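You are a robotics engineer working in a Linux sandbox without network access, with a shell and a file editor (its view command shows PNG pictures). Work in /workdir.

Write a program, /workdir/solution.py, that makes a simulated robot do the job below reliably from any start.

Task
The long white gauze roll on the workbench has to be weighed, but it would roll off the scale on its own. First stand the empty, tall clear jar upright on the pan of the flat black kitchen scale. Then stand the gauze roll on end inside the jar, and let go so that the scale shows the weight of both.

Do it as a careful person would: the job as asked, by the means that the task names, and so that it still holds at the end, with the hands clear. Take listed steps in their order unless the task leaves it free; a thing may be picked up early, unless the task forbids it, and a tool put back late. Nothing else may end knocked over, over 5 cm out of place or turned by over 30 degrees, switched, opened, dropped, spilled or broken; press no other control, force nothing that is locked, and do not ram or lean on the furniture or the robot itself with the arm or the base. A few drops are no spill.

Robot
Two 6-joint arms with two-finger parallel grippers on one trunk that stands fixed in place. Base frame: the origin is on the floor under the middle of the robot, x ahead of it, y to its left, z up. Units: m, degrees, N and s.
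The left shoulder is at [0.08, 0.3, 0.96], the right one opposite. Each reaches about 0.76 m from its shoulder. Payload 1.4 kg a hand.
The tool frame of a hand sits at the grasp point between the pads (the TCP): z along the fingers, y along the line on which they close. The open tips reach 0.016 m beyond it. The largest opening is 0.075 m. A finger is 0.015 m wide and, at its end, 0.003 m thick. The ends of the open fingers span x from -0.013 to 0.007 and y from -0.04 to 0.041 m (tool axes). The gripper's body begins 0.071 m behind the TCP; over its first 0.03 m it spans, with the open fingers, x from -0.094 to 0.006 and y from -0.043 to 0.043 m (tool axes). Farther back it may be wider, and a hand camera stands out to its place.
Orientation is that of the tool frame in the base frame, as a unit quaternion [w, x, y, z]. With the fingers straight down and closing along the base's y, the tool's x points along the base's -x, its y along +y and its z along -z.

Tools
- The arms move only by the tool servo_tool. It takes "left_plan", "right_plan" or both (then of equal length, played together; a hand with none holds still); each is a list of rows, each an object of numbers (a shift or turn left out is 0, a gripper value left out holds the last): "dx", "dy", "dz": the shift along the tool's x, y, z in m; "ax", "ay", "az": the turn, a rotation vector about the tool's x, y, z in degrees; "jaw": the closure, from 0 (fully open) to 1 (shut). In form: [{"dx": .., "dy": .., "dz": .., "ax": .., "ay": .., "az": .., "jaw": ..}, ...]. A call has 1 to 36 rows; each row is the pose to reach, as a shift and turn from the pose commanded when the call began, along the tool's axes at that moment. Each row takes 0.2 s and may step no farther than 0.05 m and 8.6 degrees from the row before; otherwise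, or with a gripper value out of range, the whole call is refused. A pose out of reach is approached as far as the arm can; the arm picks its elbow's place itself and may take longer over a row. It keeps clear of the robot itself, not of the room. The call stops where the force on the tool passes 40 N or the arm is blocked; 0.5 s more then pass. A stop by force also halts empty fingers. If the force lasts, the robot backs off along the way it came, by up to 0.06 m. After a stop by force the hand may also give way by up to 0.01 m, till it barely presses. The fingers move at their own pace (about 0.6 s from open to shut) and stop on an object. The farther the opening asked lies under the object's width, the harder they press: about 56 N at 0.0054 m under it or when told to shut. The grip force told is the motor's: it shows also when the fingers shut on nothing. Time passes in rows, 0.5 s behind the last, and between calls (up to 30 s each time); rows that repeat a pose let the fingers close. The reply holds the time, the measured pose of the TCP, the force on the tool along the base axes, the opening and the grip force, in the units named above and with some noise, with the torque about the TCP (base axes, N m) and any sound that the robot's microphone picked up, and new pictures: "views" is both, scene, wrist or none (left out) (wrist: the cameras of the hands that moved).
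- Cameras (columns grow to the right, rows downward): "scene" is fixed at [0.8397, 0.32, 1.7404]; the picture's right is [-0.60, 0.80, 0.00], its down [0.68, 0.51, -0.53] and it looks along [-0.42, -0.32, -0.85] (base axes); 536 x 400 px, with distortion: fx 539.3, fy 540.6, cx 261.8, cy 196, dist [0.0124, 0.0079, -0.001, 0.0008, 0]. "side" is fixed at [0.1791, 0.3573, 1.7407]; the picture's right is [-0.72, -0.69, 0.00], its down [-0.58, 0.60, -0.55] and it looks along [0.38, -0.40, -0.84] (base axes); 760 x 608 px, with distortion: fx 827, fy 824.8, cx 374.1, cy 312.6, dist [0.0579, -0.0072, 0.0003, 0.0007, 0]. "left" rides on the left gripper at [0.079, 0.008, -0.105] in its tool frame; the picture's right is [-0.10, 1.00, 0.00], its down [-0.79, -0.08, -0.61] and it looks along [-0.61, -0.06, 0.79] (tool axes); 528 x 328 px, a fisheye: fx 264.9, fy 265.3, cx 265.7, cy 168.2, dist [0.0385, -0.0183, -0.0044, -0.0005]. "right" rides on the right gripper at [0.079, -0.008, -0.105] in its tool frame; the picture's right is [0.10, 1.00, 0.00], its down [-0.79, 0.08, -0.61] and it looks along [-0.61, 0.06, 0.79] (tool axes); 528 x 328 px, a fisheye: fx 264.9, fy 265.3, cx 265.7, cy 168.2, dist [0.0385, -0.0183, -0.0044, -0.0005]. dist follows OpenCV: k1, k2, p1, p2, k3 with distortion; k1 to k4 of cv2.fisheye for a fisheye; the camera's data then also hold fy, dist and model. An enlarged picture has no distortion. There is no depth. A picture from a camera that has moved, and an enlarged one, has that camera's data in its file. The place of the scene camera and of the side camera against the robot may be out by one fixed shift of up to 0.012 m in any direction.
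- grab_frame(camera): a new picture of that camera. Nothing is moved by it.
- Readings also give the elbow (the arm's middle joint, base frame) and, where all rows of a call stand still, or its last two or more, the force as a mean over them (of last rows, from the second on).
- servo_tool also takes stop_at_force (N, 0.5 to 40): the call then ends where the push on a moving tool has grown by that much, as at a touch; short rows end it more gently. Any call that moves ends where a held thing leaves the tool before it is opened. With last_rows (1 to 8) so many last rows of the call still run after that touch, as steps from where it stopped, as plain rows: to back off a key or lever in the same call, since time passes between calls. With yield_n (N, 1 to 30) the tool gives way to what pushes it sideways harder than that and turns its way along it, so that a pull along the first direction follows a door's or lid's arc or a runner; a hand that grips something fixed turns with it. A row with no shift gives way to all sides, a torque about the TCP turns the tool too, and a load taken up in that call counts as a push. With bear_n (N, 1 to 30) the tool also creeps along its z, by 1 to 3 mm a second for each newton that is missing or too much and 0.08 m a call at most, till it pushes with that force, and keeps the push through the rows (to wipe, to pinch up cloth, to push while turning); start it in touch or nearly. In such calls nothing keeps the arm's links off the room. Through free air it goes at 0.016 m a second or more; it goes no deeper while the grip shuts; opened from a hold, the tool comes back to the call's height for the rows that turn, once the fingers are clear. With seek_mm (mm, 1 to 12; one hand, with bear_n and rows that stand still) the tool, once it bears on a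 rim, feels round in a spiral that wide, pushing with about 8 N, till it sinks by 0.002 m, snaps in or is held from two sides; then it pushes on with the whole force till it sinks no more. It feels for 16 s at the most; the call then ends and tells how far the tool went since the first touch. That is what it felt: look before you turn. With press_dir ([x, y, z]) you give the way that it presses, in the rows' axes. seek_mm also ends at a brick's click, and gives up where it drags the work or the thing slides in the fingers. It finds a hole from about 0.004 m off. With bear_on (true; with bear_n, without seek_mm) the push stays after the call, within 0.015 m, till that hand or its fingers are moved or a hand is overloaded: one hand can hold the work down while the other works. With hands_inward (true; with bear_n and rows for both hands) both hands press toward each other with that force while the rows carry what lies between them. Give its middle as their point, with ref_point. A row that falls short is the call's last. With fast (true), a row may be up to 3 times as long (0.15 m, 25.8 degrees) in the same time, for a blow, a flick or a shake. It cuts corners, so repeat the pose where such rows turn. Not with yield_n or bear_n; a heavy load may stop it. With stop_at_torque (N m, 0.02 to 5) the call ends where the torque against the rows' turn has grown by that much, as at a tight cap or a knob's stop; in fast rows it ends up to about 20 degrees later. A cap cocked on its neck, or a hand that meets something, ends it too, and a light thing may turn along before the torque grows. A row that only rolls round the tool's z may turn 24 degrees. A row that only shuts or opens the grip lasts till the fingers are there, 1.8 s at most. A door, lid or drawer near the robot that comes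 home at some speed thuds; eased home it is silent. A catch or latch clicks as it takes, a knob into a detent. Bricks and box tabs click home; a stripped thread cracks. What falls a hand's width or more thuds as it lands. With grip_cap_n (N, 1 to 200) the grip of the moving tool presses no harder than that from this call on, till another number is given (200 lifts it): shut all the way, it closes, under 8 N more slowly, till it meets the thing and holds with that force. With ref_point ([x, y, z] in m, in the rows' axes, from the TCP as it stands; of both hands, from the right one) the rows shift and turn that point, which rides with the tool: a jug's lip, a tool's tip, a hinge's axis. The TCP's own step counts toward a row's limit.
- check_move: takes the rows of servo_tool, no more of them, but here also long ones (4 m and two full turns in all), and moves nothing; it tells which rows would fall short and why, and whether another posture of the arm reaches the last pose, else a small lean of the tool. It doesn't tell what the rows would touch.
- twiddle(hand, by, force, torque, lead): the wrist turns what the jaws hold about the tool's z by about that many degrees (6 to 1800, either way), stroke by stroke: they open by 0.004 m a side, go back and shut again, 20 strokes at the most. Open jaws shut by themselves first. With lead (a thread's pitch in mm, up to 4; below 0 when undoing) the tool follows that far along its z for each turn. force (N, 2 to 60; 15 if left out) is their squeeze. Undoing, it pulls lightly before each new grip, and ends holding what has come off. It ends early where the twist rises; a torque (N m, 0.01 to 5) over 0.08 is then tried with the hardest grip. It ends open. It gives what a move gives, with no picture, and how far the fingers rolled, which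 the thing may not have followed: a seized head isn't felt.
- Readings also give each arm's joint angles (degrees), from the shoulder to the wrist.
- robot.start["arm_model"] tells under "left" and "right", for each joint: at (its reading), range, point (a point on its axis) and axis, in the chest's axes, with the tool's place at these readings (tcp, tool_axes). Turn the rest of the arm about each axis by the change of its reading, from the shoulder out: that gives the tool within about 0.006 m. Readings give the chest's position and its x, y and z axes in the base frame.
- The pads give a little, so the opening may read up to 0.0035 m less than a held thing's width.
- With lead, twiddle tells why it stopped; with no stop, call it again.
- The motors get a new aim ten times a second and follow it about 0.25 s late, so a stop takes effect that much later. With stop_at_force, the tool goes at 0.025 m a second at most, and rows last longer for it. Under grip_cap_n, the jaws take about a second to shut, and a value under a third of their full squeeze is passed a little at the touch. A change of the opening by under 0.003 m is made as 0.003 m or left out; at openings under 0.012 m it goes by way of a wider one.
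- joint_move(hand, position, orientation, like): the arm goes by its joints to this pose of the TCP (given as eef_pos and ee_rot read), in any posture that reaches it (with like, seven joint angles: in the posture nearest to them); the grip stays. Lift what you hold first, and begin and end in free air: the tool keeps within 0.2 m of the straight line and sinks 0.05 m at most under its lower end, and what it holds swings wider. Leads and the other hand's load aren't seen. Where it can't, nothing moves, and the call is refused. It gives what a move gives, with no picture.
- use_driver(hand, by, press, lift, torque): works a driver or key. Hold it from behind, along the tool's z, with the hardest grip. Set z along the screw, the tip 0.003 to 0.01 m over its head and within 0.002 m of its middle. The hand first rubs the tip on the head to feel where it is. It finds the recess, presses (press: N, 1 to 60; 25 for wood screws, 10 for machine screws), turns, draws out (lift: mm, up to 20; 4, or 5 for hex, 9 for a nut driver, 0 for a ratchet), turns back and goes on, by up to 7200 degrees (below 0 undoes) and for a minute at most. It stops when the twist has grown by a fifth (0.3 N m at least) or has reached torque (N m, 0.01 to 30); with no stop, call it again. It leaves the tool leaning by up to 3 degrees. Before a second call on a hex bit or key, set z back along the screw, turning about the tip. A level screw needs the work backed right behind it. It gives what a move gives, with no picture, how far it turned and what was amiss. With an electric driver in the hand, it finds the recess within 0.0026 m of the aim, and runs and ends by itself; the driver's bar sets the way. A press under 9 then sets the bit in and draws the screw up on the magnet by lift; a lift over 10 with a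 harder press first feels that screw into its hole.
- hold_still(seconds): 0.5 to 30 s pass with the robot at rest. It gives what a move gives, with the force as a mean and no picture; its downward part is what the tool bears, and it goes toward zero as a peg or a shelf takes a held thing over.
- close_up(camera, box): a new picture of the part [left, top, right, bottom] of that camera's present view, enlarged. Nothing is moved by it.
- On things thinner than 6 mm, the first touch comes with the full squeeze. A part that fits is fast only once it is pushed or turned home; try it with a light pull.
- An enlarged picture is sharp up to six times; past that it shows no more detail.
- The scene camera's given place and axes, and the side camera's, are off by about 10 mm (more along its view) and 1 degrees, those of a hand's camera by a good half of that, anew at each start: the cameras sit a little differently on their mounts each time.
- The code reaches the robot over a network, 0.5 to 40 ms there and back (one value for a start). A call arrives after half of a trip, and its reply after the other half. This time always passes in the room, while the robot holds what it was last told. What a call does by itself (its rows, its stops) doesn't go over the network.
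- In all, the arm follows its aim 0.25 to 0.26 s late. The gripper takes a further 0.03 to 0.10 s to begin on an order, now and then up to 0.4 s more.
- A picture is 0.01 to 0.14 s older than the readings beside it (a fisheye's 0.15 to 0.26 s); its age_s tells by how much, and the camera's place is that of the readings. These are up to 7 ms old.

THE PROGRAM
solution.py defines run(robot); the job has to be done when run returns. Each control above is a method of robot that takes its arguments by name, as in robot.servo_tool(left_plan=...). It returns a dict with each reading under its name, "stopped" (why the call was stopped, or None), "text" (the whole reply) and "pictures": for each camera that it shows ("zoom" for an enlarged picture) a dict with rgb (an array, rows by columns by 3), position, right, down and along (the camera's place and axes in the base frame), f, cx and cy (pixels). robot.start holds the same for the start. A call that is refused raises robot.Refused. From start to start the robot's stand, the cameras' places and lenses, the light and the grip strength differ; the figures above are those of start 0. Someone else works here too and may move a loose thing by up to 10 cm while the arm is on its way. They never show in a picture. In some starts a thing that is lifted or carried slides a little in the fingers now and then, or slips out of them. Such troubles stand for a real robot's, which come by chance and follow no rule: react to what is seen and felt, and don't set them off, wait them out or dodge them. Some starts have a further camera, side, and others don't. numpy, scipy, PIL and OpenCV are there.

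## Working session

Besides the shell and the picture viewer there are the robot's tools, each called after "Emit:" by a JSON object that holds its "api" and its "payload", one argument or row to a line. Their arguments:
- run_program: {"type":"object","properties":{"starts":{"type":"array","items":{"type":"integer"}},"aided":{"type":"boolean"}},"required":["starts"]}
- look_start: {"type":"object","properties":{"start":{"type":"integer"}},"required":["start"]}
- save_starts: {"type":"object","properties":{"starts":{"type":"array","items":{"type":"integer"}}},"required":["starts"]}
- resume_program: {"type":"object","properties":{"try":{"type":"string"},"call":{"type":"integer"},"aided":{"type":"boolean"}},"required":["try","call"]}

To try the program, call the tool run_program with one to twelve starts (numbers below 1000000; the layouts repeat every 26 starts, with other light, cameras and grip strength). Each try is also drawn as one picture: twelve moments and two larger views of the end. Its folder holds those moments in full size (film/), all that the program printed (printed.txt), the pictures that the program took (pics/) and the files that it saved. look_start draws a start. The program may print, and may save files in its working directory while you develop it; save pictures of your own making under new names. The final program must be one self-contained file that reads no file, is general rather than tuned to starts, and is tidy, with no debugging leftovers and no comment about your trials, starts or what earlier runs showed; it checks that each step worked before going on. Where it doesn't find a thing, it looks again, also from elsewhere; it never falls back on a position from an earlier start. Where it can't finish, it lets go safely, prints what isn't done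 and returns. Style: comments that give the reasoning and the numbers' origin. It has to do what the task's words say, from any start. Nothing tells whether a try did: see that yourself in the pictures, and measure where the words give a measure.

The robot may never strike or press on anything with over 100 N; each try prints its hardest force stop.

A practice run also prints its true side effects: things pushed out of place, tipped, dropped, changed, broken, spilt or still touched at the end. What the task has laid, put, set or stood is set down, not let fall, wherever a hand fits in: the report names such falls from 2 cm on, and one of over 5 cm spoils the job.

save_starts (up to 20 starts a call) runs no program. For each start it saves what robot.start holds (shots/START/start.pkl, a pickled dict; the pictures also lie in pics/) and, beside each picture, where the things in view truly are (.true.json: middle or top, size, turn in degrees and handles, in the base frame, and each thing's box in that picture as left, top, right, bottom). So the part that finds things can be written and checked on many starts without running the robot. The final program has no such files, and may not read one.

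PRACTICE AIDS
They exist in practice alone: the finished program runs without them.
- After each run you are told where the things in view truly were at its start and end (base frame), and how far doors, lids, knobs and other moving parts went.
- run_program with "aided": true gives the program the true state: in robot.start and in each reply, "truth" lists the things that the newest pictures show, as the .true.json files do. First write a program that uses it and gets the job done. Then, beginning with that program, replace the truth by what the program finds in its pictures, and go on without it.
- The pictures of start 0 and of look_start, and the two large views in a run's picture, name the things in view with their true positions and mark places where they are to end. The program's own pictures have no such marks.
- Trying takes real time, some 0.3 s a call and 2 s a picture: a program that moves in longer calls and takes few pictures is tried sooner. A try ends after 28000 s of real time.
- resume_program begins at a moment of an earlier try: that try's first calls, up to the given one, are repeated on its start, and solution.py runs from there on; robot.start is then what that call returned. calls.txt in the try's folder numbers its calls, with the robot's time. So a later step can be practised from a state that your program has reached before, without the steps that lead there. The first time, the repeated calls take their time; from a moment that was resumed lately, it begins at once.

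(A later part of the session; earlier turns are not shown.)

View /workdir/v/a.jpg

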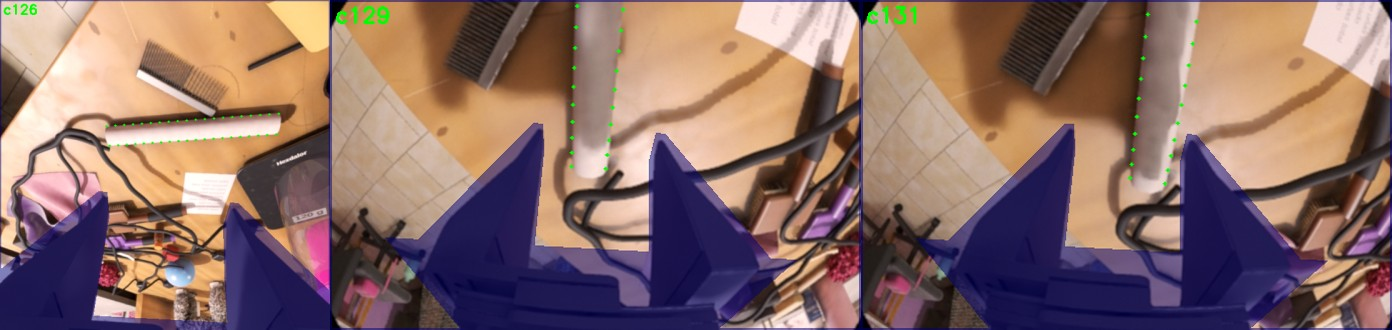

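```bash
cd /workdir && wc -l src/*.py && cat src/p2_arm.py
```

```text
   56 src/dev.py
  405 src/p1_see.py
  247 src/p2_arm.py
  454 src/p3_job.py
 1162 total


class Setback(Exception):
    pass


class Camera:
    def __init__(self, robot, name):
        self.robot, self.name = robot, name
        self.turn, self.offset = np.eye(3), np.zeros(3)
        self.latest, self.placed = None, False

    def pivot(self):
        return np.array(self.robot.start["pictures"][self.name]["position"], float)

    def view(self, picture):
        view = View(picture)
        view.correct(self.turn, self.offset, self.pivot())
        return view

    def look(self):
        self.latest = self.view(self.robot.grab_frame(camera=self.name)["pictures"][self.name])
        return self.latest

    def close_up(self, place, half):
        whole = self.latest
        u, v = whole.pixel(place)
        if not (0 < u < whole.width and 0 < v < whole.height):
            return self.look()
        size = whole.pixels_for(half, place)
        box = [max(0, u - size), max(0, v - size), min(whole.width, u + size), min(whole.height, v + size)]
        return self.view(self.robot.close_up(camera=self.name, box=[int(b) for b in box])["pictures"]["zoom"])

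    def adjust(self, turn, offset):
        self.latest.correct(turn, offset, self.pivot() + self.offset)
        self.turn, self.offset, self.placed = turn @ self.turn, self.offset + offset, True

    def register(self, points, tangents):
        view, pivot = self.latest, self.pivot() + self.offset
        widths = np.array([0.04, 0.04, 0.04, 0.02, 0.02, 0.01])

        def score(changes, blur):
            turns = turn_by(changes[:, :3])
            moved = (points - pivot - changes[:, None, 3:]) @ turns + pivot
            return share(*view.edge(moved, tangents @ turns, blur)) - 0.002 * ((changes / widths) ** 2).sum(1)

        value, x = search(score, scatter(widths, 12000), 0.35 * widths, (8, 4, 2, 1), count=4)
        note("register", self.name, value, np.degrees(x[:3]), x[3:] * 1000)
        if value > SURE["landmarks"]:
            self.adjust(turn_by(x[:3]), x[3:])


def hand_axes(bearing, tilt):
    along = np.sin(np.radians(tilt)) * heading(bearing) - np.cos(np.radians(tilt)) * UP
    closing = heading(bearing + np.pi / 2)
    return np.column_stack([np.cross(closing, along), closing, along])


class Arm(Camera):
    JOINTS = [0, 1, 3, 4, 5, 6]
    PLAY = np.array([0.2, 0.6, 0.6, 0.1, 0.2, 0.2])

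    def __init__(self, robot, side):
        super().__init__(robot, side)
        model, chest = robot.start["arm_model"][side], np.array(robot.start["chest position"])
        self.home, self.limits, self.points, self.hinges = (
            np.array(model[key], float)[self.JOINTS] for key in ("at", "range", "point", "axis"))
        self.points, self.hinges = self.points + chest, unit(self.hinges)
        self.home_pose = np.array(model["tcp"]) + chest, np.array(model["tool_axes"]).T
        self.reading = robot.start
        self.held, self.least_opening = None, 0.0
        self.mount, self.lead = np.zeros(3), np.zeros(6)
        self.rest = self.pose()

    def read_pose(self, reading):
        w, x, y, z = reading[self.name + "_ee_rot"]
        return np.array(reading[self.name + "_eef_pos"], float), Rotation.from_quat([x, y, z, w]).as_matrix()

    def pose(self):
        place, axes = self.read_pose(self.reading)
        return place + self.offset, self.turn @ axes

    def pivot(self):
        return self.read_pose(self.reading)[0]

    def opening(self):
        return self.reading[self.name + "_opening"]

    def joints(self):
        return np.array(self.reading[self.name + "_joint angles"], float)[self.JOINTS]

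    def view(self, picture):
        view = super().view(picture)
        place, axes = self.pose()
        view.eye += axes @ self.mount
        for hull in gripper_hulls(self.opening()):
            view.hide(place + hull @ axes.T)
        return view

    def find_mount(self):
        views = []
        for reading, pictures in ((self.robot.start, self.robot.start), (self.reading, self.robot.grab_frame(camera=self.name))):
            view, (place, axes) = View(pictures["pictures"][self.name]), self.read_pose(reading)
            view.correct(axes.T, -place, place)
            views.append(view)
        points, tangents = finger_outline(self.opening())
        widths = np.array([0.005, 0.005, 0.011, 0.012])

        def score(changes, blur):
            moved = points - (changes[:, :3] @ view.axes)[:, None] + changes[:, None, 3:] * np.cross(view.axes[2], points)
            fit = np.mean([all_round(*each.edge(moved, tangents, blur), len(points) // 2) for each in views], 0)
            return fit - 0.002 * ((changes / widths) ** 2).sum(1)

        value, x = search(score, scatter(widths, 12000), widths / 3, (4, 2, 1))
        note("mount", self.name, value, x * 1000)
        if value > SURE["fingers"]:
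            self.mount = x[:3] @ view.axes

    def forward(self, angles):
        turn, shift, points, hinges = np.eye(3), np.zeros(3), [], []
        steps = turn_by(self.hinges * np.radians(angles - self.home)[:, None])
        for point, hinge, step in zip(self.points, self.hinges, steps):
            points.append(turn @ point + shift)
            hinges.append(turn @ hinge)
            shift, turn = shift + turn @ (point - step @ point), turn @ step
        return turn @ self.home_pose[0] + shift + self.offset, self.turn @ turn @ self.home_pose[1], np.array(points), np.array(hinges)

    def solve(self, place, axes):
        angles = self.home.copy()
        for _ in range(40):
            here, turned, points, hinges = self.forward(angles)
            error = np.r_[place - here, 0.2 * self.turn.T @ Rotation.from_matrix(axes @ turned.T).as_rotvec()]
            if np.linalg.norm(error) < 3e-4:
                return angles
            jacobian = np.vstack([np.cross(hinges, here - self.offset - points).T, 0.2 * hinges.T])
            step = np.degrees(np.linalg.solve(jacobian.T @ jacobian + 1e-4 * np.eye(6), jacobian.T @ error))
            angles += step * min(1, 20 / np.abs(step).max())
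        return None

    def slack(self, *poses):
        least = np.inf
        for pose in poses:
            angles = self.solve(*pose)
            if angles is None:
                return -np.inf
            least = min(least, (angles - self.limits[:, 0]).min(), (self.limits[:, 1] - angles).min())
        return least

    def bearing(self, place):
        x, y, _ = place - self.offset - self.points[0]
        return np.arctan2(y, x)

    def send(self, rows, **options):
        try:
            self.reading = self.robot.servo_tool(**{self.name + "_plan": rows}, **options)
        except self.robot.Refused as refusal:
            raise Setback(f"a move of the {self.name} arm was refused: {refusal}") from refusal
        if self.held and self.opening() < self.least_opening:
            thing, self.held = self.held, None
            raise Setback(f"the {thing} slipped out of the fingers")
        if self.reading["stopped"] and "stop_at_force" not in options:
            raise Setback(f"the {self.name} arm was stopped: {self.reading['stopped']}")
        return self.reading["stopped"]

    def follow(self, poses, step=0.04, jaw=None, **options):
        here, axes = self.pose()
        places = np.array([here] + [pose[0] for pose in poses])
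        turns = Rotation.from_matrix([axes] + [pose[1] for pose in poses])
        lengths = np.maximum(np.linalg.norm(np.diff(places, axis=0), axis=1) / step,
                             (turns[:-1].inv() * turns[1:]).magnitude() / np.radians(7))
        marks = np.r_[0, np.cumsum(lengths + 1e-6)]
        ticks = np.linspace(0, marks[-1], int(np.ceil(marks[-1])) + 1)[1:]
        places = np.column_stack([np.interp(ticks, marks, column) for column in places.T])
        turns = Slerp(marks, turns)(ticks).as_matrix()
        numbers = np.hstack([(places - here) @ axes, Rotation.from_matrix(axes.T @ turns).as_rotvec(degrees=True)])
        grip = {} if jaw is None else {"jaw": jaw}
        rows = [dict(zip(("dx", "dy", "dz", "ax", "ay", "az"), row), **grip) for row in numbers.tolist()]
        before, asked = self.joints(), self.joint_turns((places[:36][-1], turns[:36][-1]))
        stopped = self.send(rows[:36], **options)
        moved = self.joints() - before
        self.lead = np.where(np.abs(moved) > 0.3, np.sign(moved) * self.PLAY,
                             np.clip(self.lead + asked - moved, -self.PLAY, self.PLAY))
        if len(rows) > 36 and not stopped:
            return self.follow(list(zip(places, turns))[36:], step, jaw, **options)
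        return stopped

    def joint_turns(self, pose):
        start, goal = self.solve(*self.pose()), self.solve(*pose)
        return np.zeros(6) if start is None or goal is None else goal - start

    def creep(self, pose):
        turns = self.joint_turns(pose)
        more = np.where(np.abs(turns) > 0.2, np.sign(turns) * self.PLAY - self.lead, 0)
        (here, axes), (there, turned) = (self.forward(self.joints() + extra)[:2] for extra in (0, more))
        self.follow([(place + there - here, turned @ axes.T @ way) for place, way in (self.pose(), pose)], step=0.012)

    def miss(self, pose):
        here, axes = self.pose()
        return max(np.linalg.norm(pose[0] - here), 0.1 * Rotation.from_matrix(axes.T @ pose[1]).magnitude())

    def settle(self, pose, within=0.002):
        for _ in range(4):
            if self.miss(pose) > within:
                self.follow([pose], step=0.015)
        note("settle", self.name, (self.pose()[0] - pose[0]) * 1000, self.miss(pose) * 1000)
        if self.miss(pose) > within + 0.01:
            raise Setback(f"the {self.name} hand did not get where it was sent")

    def swing(self, pose, jaw=None):
        start, goal = self.joints(), pose and self.solve(*pose)
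        if goal is None:
            raise Setback(f"the {self.name} hand cannot reach")
        self.follow([self.forward(angles)[:2] for angles in np.linspace(start, goal, 9)[1:]], jaw=jaw)

    def shift(self, by, **options):
        place, axes = self.pose()
        return self.follow([(place + by, axes)], **options)

    def touch_down(self, height):
        for _ in range(8):
            before = self.pose()[0][2]
            stopped = self.shift(-(max(before - height, 0) + 0.015) * UP, step=0.004, stop_at_force=6)
            after = self.pose()[0][2]
            note("lower", (before - height) * 1000, (after - height) * 1000, bool(stopped), self.reading[self.name + "_contact_force"])
            if stopped and before - after < 0.003 and after < height + 0.01:
                return

    def grip(self, jaw):
        self.held = None
        self.send([{"jaw": jaw}] * 5)
        return self.opening()

    def in_the_way(self, pose, eye, target):
        tcp, _, points, _ = self.forward(self.solve(*pose))
        chain = np.vstack([points[2:] + self.offset, tcp])
        body = np.linspace(chain[:-1], chain[1:], 6).reshape(-1, 3)
        return ramp(np.linalg.norm(np.cross(body - target, unit(eye - target)), axis=1).min(), 0.16, 0.06)

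    def vantage(self, target, away, height, tilt, aside=0.0, glance=0.0):
        bearing = self.bearing(target) + aside
        for more in range(0, 40, 5):
            for back in (0.0, 0.03, 0.06, 0.1):
                place = target - (away + back) * heading(bearing) + 0.12 * glance * heading(bearing + np.pi / 2)
                pose = at_height(place, height), hand_axes(bearing + glance, tilt + more)
                if self.slack(pose) > 5:
                    return pose
        return None
```

```bash
cd /workdir && cat src/p3_job.py
```

```text
WORK_MIDDLE, WORK_REACH = np.array([0.58, 0.0, BENCH]), 0.3
SURE = {"scale": 0.19, "pink tub": 0.12, "magenta tub": 0.08, "moved": 0.2, "landmarks": 0.13, "fingers": 0.25,
        "jar": 0.105, "jar near": 0.08, "roll": 0.17, "roll near": 0.06, "roll upright": 0.12, "roll in jar": 0.16}
CARRY_HEIGHT = SCALE_TOP + 0.014
PINCH_DEPTH = 0.017
ROLL_GRIP = 0.08
ROLL_BELOW = ROLL_GRIP + ROLL_LENGTH / 2


def route(start, goal, tubs):
    path = np.linspace(start, goal, 13)
    for _ in range(200):
        pull = (path[:-2] + path[2:]) / 2 - path[1:-1]
        for name, place in tubs.items():
            away = (path[1:-1] - place) * [1, 1, 0]
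            gap = np.linalg.norm(away, axis=1, keepdims=True) - TUBS[name].radius - JAR_RADIUS
            pull += 0.6 * np.maximum(0.02 - gap, 0) * unit(away)
        path[1:-1] += 0.5 * pull
    touched = [TUBS[name].top for name, place in tubs.items()
               if apart(path[2:-2], place).min() < TUBS[name].radius + JAR_RADIUS - 0.006]
    if touched:
        return np.linspace(start, goal, 13) + (max(touched) + 0.02 - CARRY_HEIGHT) * UP
    return path


def pinch_pose(rim, axis, bearing, tilt, depth):
    axes = hand_axes(bearing, tilt)
    sin, cos = np.sin(np.radians(tilt)), np.cos(np.radians(tilt))
    height = 0.015 * cos + 0.006 * sin - depth
    front = 0.015 * sin + 0.0075 * cos
    back = 0.015 * sin - 0.006 * cos - depth * sin / cos
    place = (JAR_NECK - 0.002) * axes[:, 1] + height * UP - (front + back) / 2 * heading(bearing)
    lean = turn_between(UP, axis)
    return rim + lean @ place, lean @ axes


class Job:
    def __init__(self, robot):
        self.robot = robot
        self.left, self.right = Arm(robot, "left"), Arm(robot, "right")
        self.fixed = [Camera(robot, name) for name in ("scene", "side") if name in robot.start["pictures"]]
        self.scale, self.tubs, self.jar, self.jar_expected = None, {}, None, None
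        self.depth = PINCH_DEPTH
        self.placings, self.jar_placed, self.roll_released = 0, False, False
        self.way_back = []

    def landmarks(self):
        frame = scale_frame(self.scale.axis)
        rims = [place + TUBS[name].radius * RING for name, place in self.tubs.items()]
        return (np.vstack([self.scale.place + SCALE_EDGES @ frame] + rims),
                np.vstack([SCALE_TANGENTS @ frame] + [np.cross(UP, RING)] * len(rims)))

    def pan(self):
        return self.scale.place + PAN_SHIFT * self.scale.axis

    def note_landmarks(self, camera):
        view = camera.latest
        scale = find_scale(view, WORK_MIDDLE, WORK_REACH, give=1e-5 if self.scale else 0.012)
        note("scale", camera.name, scale.score, scale.place * 1000, scale.axis)
        if self.scale:
            before = scale_score(view, self.scale.place[None], self.scale.axis[None], view.blur_for(0.0015, WORK_MIDDLE))
            if scale.score > max(SURE["moved"], 2 * before[0]):
                note("SCALE MOVED")
                self.scale = scale
        elif scale.score > SURE["scale"]:
            sight = scale.place - view.eye
            shift = sight * (SCALE_TOP - scale.place[2]) / sight[2]
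            camera.adjust(np.eye(3), shift)
            self.scale = scale._replace(place=scale.place + shift)
        else:
            return
        for name, tub in TUBS.items():
            seen = find_tub(view, WORK_MIDDLE + [0.05, 0.1, 0], WORK_REACH, tub)
            note(name, seen.score, seen.place * 1000)
            known = name in self.tubs
            if seen.score > SURE["moved" if known else name] and not (known and apart(seen.place, self.tubs[name]) < 0.012):
                self.tubs[name] = seen.place

    def survey(self):
        for camera in self.fixed:
            camera.look()
            if self.scale and not camera.placed:
                camera.register(*self.landmarks())
            if camera.placed or not self.scale:
                self.note_landmarks(camera)

    def look_for_scale(self):
        self.survey()
        for arm, aside in ((self.right, 0.0), (self.right, 0.5), (self.left, -0.5), (self.left, 0.0)):
            if self.scale:
                return
            rest = arm.pose()
            arm.swing(arm.vantage(WORK_MIDDLE, 0.12, 1.07, 20, aside))
            arm.look()
            self.note_landmarks(arm)
            arm.swing(rest)
            self.survey()
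        if not self.scale:
            raise Setback("the scale is not to be seen")

    def watchers(self):
        return [self.left] + [camera for camera in self.fixed if camera.placed]

    def sight_jar(self, cameras, reach, enough=SURE["jar"]):
        self.survey()
        self.left.look()
        self.left.register(*self.landmarks())
        note("ways", [scale_score(c.latest, np.array([self.scale.place] * 2), np.outer((1, -1), self.scale.axis), c.latest.blur_for(0.0015, self.scale.place)) for c in self.watchers()])
        around = at_height(self.jar_expected, BENCH + JAR_HEIGHT)
        rough = find_jar([camera.latest for camera in cameras], around, reach, self.tubs, favour=0.2)
        views = [camera.close_up(rough.place - 0.06 * UP, 0.12) for camera in cameras]
        jar = find_jar(views, rough.place, 0.02, self.tubs, lean=0.24)
        note("jar", rough.score, rough.place * 1000, "|", jar.score, jar.place * 1000, np.degrees(jar.axis[:2]))
        for view in views: show(view, jar, "jar")
        if jar.score > enough:
            self.jar, self.jar_expected = jar, jar.place
        return jar.score > enough

    def look_for_jar(self):
        arm, eye = self.left, self.fixed[0].latest.eye
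        looks = [] if self.jar_expected is None else [(self.jar_expected, 0.15)]
        for target, away in looks + [(self.pan(), 0.25)]:
            rim = at_height(target, BENCH + JAR_HEIGHT)
            poses = filter(None, (arm.vantage(rim, away, 1.13, 25, aside, glance=0.6) for aside in (-0.3, 0.0, -0.6)))
            for pose in sorted(poses, key=lambda pose: arm.in_the_way(pose, eye, rim))[:2]:
                arm.swing(pose, jaw=0.9)
                self.jar_expected = rim
                if self.sight_jar(self.watchers(), 0.25):
                    return
        raise Setback("the jar is not to be seen")

    def jar_on_pan(self):
        off = scale_frame(self.scale.axis) @ (self.jar.place - JAR_HEIGHT * self.jar.axis - self.pan())
        note("jar off pan", off * 1000, degrees_between(self.jar.axis, UP))
        allowed = PAN_HALF - JAR_FOOT + (0.006 if self.jar_placed else -0.008 if self.placings < 3 else 0.0)
        self.jar_placed = np.abs(off).max() < allowed and degrees_between(self.jar.axis, UP) < 7
        return self.jar_placed

    def plan_pinch(self):
        arm, rim = self.left, self.jar.place
        axis = self.jar.axis if degrees_between(self.jar.axis, UP) > 4 else UP
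        foot = rim - JAR_HEIGHT * axis
        on_scale = (np.abs(scale_frame(self.scale.axis) @ (foot - self.scale.place)) < SCALE_HALF).all()
        lowest = foot[2] - JAR_FOOT * np.hypot(*axis[:2])
        carried = lowest + CARRY_HEIGHT - (SCALE_TOP if on_scale and axis is UP else BENCH) + JAR_HEIGHT
        path = route(at_height(rim, carried), at_height(self.pan(), carried), self.tubs)
        best = None
        for tilt in range(48, 76, 3):
            for aside in np.radians([8, 0, 16]):
                pick = pinch_pose(rim, axis, arm.bearing(rim) + aside, tilt, self.depth)
                carry = [pinch_pose(place, UP, arm.bearing(place) + aside, tilt, self.depth) for place in path]
                slack = arm.slack(carry[-1], pick, carry[0], carry[6])
                if best is None or slack > best[0]:
                    best = slack, pick, carry, tilt
            if best[0] > 15:
                break
        note("plan", best[0], best[3])
        if best[0] < 0:
            raise Setback("the jar or the pan is out of reach")
        return best[1:3]

    def pick_jar(self):
        arm = self.left
        for _ in range(2):
            expected = self.jar.place
            arm.swing(arm.vantage(expected, 0.05, expected[2] + 0.06, 40), jaw=0.0)
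            if not self.sight_jar([arm], 0.12, SURE["jar near"]):
                raise Setback("the jar is no longer where it was")
            if apart(self.jar.place, expected) < 0.025:
                break
        else:
            raise Setback("the looks at the jar do not agree")
        (place, axes), carry = self.plan_pinch()
        over = place + 0.03 * UP - 0.015 * axes[:, 2], axes
        arm.swing(over, jaw=0.4)
        arm.settle(over, within=0.005)
        arm.follow([(place, axes)], step=0.012)
        arm.settle((place, axes))
        opening = arm.grip(1.0)
        note("pinch", opening * 1000)
        peek("pinched")
        if not 0.0025 < opening < 0.009:
            self.depth += 0.004 if opening < 0.009 else -0.005
            raise Setback("the pinch on the jar's rim is not sound")
        arm.held, arm.least_opening = "jar", 0.001
        return carry

    def carry_jar(self, carry):
        arm = self.left
        firm, slid = arm.opening(), 0.0
        self.way_back = [(arm.pose()[0] + 0.02 * UP, arm.pose()[1])]
        for leg, (place, axes) in enumerate(carry):
            self.jar_expected = place - JAR_NECK * axes[:, 1]
            pose = place + slid * UP, axes
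            arm.creep(pose)
            if leg in (0, len(carry) - 1):
                for _ in range(3):
                    if arm.miss(pose) > 0.003:
                        arm.creep(pose)
                peek("lifted" if leg == 0 else "carried")
            trace("leg", (arm.pose()[0] - place)[2] * 1000)
            self.way_back.append((place + 0.01 * UP, axes))
            if not slid and arm.opening() < firm - 0.001:
                note("SLID", leg, arm.opening() * 1000)
                if leg < 2:
                    raise Setback("the jar slid in the fingers")
                slid = 0.01
                arm.creep((place + slid * UP, axes))
        return slid

    def move_jar(self):
        arm = self.left
        try:
            slid = self.carry_jar(self.pick_jar())
            arm.touch_down(SCALE_TOP + JAR_HEIGHT + slid)
            peek("lowered")
            self.placings += 1
        except Setback:
            if arm.held:
                arm.follow(self.way_back[::-1], step=0.012)
                arm.touch_down(self.way_back[0][0][2] - 0.005)
            raise
        finally:
            arm.grip(min(0.5, 1 - arm.opening() / 0.075))
            arm.shift(0.04 * UP - 0.04 * arm.pose()[1][:, 2], step=0.015)

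    def look_for_roll(self):
        arm = self.right
        seen = [find_lying_roll(camera.latest, WORK_MIDDLE + [0, -0.12, 0], WORK_REACH) for camera in self.fixed]
        for roll in seen: note("roll", roll.score, roll.place * 1000, roll.axis)
        likely = [roll.place for roll in sorted(seen, key=lambda roll: -roll.score) if roll.score > SURE["roll"]]
        for around in likely + [self.pan() + (x, y, 0) for x, y in ((-0.05, -0.22), (-0.1, -0.38), (0.05, -0.12))]:
            pose = arm.vantage(around, 0.11, 1.05, 20)
            if pose:
                arm.swing(pose, jaw=0.0)
                arm.look()
                view = arm.close_up(around, 0.2)
                roll = find_lying_roll(view, around, 0.13, give=0.008)
                note("roll whole", roll.score, roll.place * 1000, roll.axis)
                show(view, roll, "lying")
                if roll.score > SURE["roll"]:
                    return roll
        raise Setback("the roll is not to be seen")

    def across_roll(self, place, axis, lean):
        down = unit(axis[2] * axis - UP)
        out = np.cross(axis, down)
        along = np.cos(lean) * down + np.sin(lean) * out * np.sign(out @ heading(self.right.bearing(place)))
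        return np.column_stack([axis, np.cross(along, axis), along])

    def roll_grip(self, roll, toward):
        axis = roll.axis * np.sign(roll.axis @ toward)
        place = roll.place - ROLL_GRIP * axis
        place[2] = max(place[2] - 0.01, BENCH + ROLL_RADIUS)
        for lean in np.radians(range(0, 41, 3)):
            axes = self.across_roll(place, unit(axis * [1, 1, 0]), lean)
            if self.right.slack((place, axes), (place + 0.03 * UP, axes)) > 10:
                return place, axes
        return None

    def stand_up_path(self, grip):
        place, axis = grip[0] + 0.05 * UP, grip[1][:, 0]
        axes = self.across_roll(place, axis, np.radians(30))
        tip = place + ROLL_BELOW * axis
        end = tip + max(0.13 - apart(tip, self.jar.place), 0) * unit((tip - self.jar.place) * [1, 1, 0])
        turn = Rotation.from_matrix(hand_axes(self.right.bearing(end), 90) @ axes.T).as_rotvec()
        steps = [(t, turn_by(t * turn) @ axes) for t in np.linspace(0, 1, 11)]
        return [(tip + t * (end - tip) - ROLL_BELOW * turned[:, 0], turned) for t, turned in steps]

    def choose_grip(self, roll):
        options = []
        for toward in (roll.axis, -roll.axis):
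            grip = self.roll_grip(roll, toward)
            slack = self.right.slack(*self.stand_up_path(grip)[::2]) if grip else -np.inf
            note("grip", slack)
            if slack > 0:
                options.append((min(slack, 5) + 50 * min(apart(grip[0], self.jar.place), 0.3), grip))
        if not options:
            raise Setback("the roll is out of reach")
        return max(options, key=lambda option: option[0])[1]

    def over_roll(self, grip, height):
        place, axes = grip
        inward = -heading(self.right.bearing(place))
        for pull in (0.0, 0.02, 0.04, 0.06, 0.09):
            pose = place + height * UP + pull * inward, axes
            if self.right.slack(pose) > 5:
                break
        return pose

    def pick_roll(self):
        arm = self.right
        roll = self.look_for_roll()
        grip = self.choose_grip(roll)
        arm.swing(self.over_roll(grip, 0.1), jaw=0.2)
        for _ in range(2):
            arm.follow([self.over_roll(grip, 0.055)], step=0.02)
            view = arm.look()
            roll = refit_roll([view], grip[0], ROLL_LENGTH - ROLL_BELOW, grip[1][:, 0], grip[1][:, 1],
                              [0.012, 0.007, 0.01, 0.07, 0.07], True)
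            note("roll near", roll.score, roll.place * 1000, roll.axis, (roll.place - ROLL_GRIP * roll.axis - grip[0]) @ grip[1] * 1000)
            show(view, roll, "lying")
            if roll.score < SURE["roll near"]:
                raise Setback("the roll is no longer where it was")
            before, grip = grip, self.roll_grip(roll, roll.axis)
            if not grip:
                raise Setback("the roll is out of reach")
            if apart(grip[0], before[0]) < 0.008:
                break
        place, axes = grip
        arm.follow([(place - 0.035 * axes[:, 2], axes), (place - 0.015 * axes[:, 2], axes)], step=0.01, jaw=0.3)
        for jaw in (0.55, 1.0):
            arm.touch_down(place[2] + 0.003 + arm.opening() / 2 * abs(axes[2, 1]))
            opening = arm.grip(jaw)
        note("roll grip", opening * 1000, (arm.pose()[0] - place) * 1000)
        peek("gripped")
        if not 0.022 < opening < 0.029:
            raise Setback("the fingers missed the roll")
        arm.held, arm.least_opening = "roll", 0.012
        return grip

    def raise_roll(self, grip):
        arm = self.right
        self.way_back = [grip]
        path = self.stand_up_path(grip)
        lift = [(grip[0] + 0.02 * UP, grip[1]), path[0]]
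        arm.follow(lift, step=0.012)
        arm.settle(path[0], within=0.006)
        peek("rlift")
        arm.follow(path, step=0.025)
        self.way_back += path
        peek("rstand")
        if not (self.sight_jar(self.watchers(), 0.15) and self.jar_on_pan()):
            raise Setback("the jar is no longer on the pan")
        place, axes = path[-1]
        self.way_back.append((at_height(place, self.jar.place[2] + 0.04 + ROLL_BELOW), axes))
        arm.follow(self.way_back[-1:], step=0.03)
        peek("rup")

    def sight_upright_roll(self, pivot, behind, axis, sideways, widths):
        views = [camera.close_up(pivot - 0.07 * axis, 0.17) for camera in self.watchers()]
        roll = refit_roll(views, pivot, behind, axis, sideways, widths, False)
        for view in views: show(view, roll, "lying")
        roll = roll._replace(place=roll.place - ROLL_LENGTH / 2 * roll.axis)
        note("upright roll", roll.score, roll.place * 1000, np.degrees(roll.axis[:2]), (roll.place - pivot + behind * axis) * 1000)
        return roll if roll.score > SURE["roll upright"] else None

    def insert_roll(self):
        arm = self.right
        foot, axis = np.array([ROLL_BELOW, 0, 0.003]), np.array([-1.0, 0, 0])

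        def holding_at(place):
            upright = hand_axes(arm.bearing(place), 90)
            upright = turn_between(upright @ axis, UP) @ upright
            for slant in np.radians(range(0, 25, 2)):
                axes = turn_by(-slant * upright[:, 1]) @ upright
                if arm.slack((place - axes @ foot, axes)) > 15:
                    break
            return place - axes @ foot, axes

        mouth = self.jar.place + 0.025 * UP
        target = mouth + 0.02 * UP + 0.08 * unit((arm.pose()[0] - mouth) * [1, 1, 0])
        for look in range(5):
            pose = holding_at(target)
            arm.follow([pose], step=0.025)
            arm.settle(pose, within=0.004)
            place, axes = arm.pose()
            length = -foot @ axis
            roll = self.sight_upright_roll(place + axes @ (foot + length * axis), length, axes @ axis, axes[:, 1],
                                           [0.015, 0.015, 0.015, 0.07, 0.25])
            peek("hover")
            if not roll:
                raise Setback("the roll is not to be seen over the jar")
            foot, axis = (roll.place - place) @ axes, roll.axis @ axes
            if look and apart(roll.place, mouth) < 0.012:
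                break
            target = mouth
        else:
            raise Setback("the roll does not come over the jar's mouth")
        lowest = max(SCALE_TOP + JAR_FLOOR - 0.004, SCALE_TOP + JAR_HEIGHT + 0.02 + foot @ axis)
        note("lowest", lowest * 1000, foot * 1000)
        if lowest > SCALE_TOP + JAR_FLOOR + 0.015:
            raise Setback("the roll is held too far from its end")
        floor = at_height(self.jar.place, lowest)
        descent = [holding_at(place) for place in np.linspace(mouth, floor + 0.02 * UP, 8)]
        self.way_back += descent[:1]
        arm.follow(descent, step=0.02)
        arm.settle(descent[-1], within=0.004)
        peek("rdown0")
        arm.follow([holding_at(floor)], step=0.005)
        peek("rdown")

    def move_roll(self):
        arm = self.right
        arm.offset = self.left.offset * [1, 1, 0]
        try:
            self.raise_roll(self.pick_roll())
            self.roll_released = True
            self.insert_roll()
        except Setback:
            if arm.held:
                arm.follow(self.way_back[::-1], step=0.02)
                arm.touch_down(BENCH + 0.016)
            raise
        finally:
            arm.grip(min(0.3, 1 - arm.opening() / 0.075))
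            arm.shift(0.015 * UP - 0.05 * arm.pose()[1][:, 2], step=0.015)
            if arm.pose()[1][2, 2] > -0.7:
                arm.shift(0.03 * UP - 0.07 * arm.pose()[1][:, 2])
            arm.swing(arm.rest)

    def roll_in_jar(self):
        roll = self.sight_upright_roll(self.jar.place, JAR_HEIGHT, UP, heading(0.0), [0.018, 0.018, 0.005, 0.2, 0.2])
        if not roll or roll.score < SURE["roll in jar"]:
            return False
        crossing = roll.place + JAR_HEIGHT * roll.axis / roll.axis[2]
        return apart(roll.place, self.jar.place) < JAR_RADIUS and apart(crossing, self.jar.place) < JAR_NECK

    def advance(self):
        if not self.scale:
            self.look_for_scale()
        self.look_for_jar()
        if not self.jar_on_pan():
            self.move_jar()
        elif self.roll_released and self.roll_in_jar():
            return True
        else:
            self.move_roll()
        return False

    def work(self):
        self.survey()
        for arm in (self.left, self.right):
            arm.follow([(at_height(arm.pose()[0] - [0.03, 0, 0], 1.02), hand_axes(0.0, 20))])
            arm.find_mount()
            arm.rest = arm.pose()
        setbacks = []
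        for _ in range(14):
            try:
                if self.advance():
                    print("done")
                    break
            except Setback as setback:
                print("Setback:", setback)
                setbacks.append(str(setback))
                if setbacks.count(str(setback)) == (2 if "not to be seen" in str(setback) else 4):
                    break
        self.left.swing(self.left.rest)


def run(robot):
    Job(robot).work()
```

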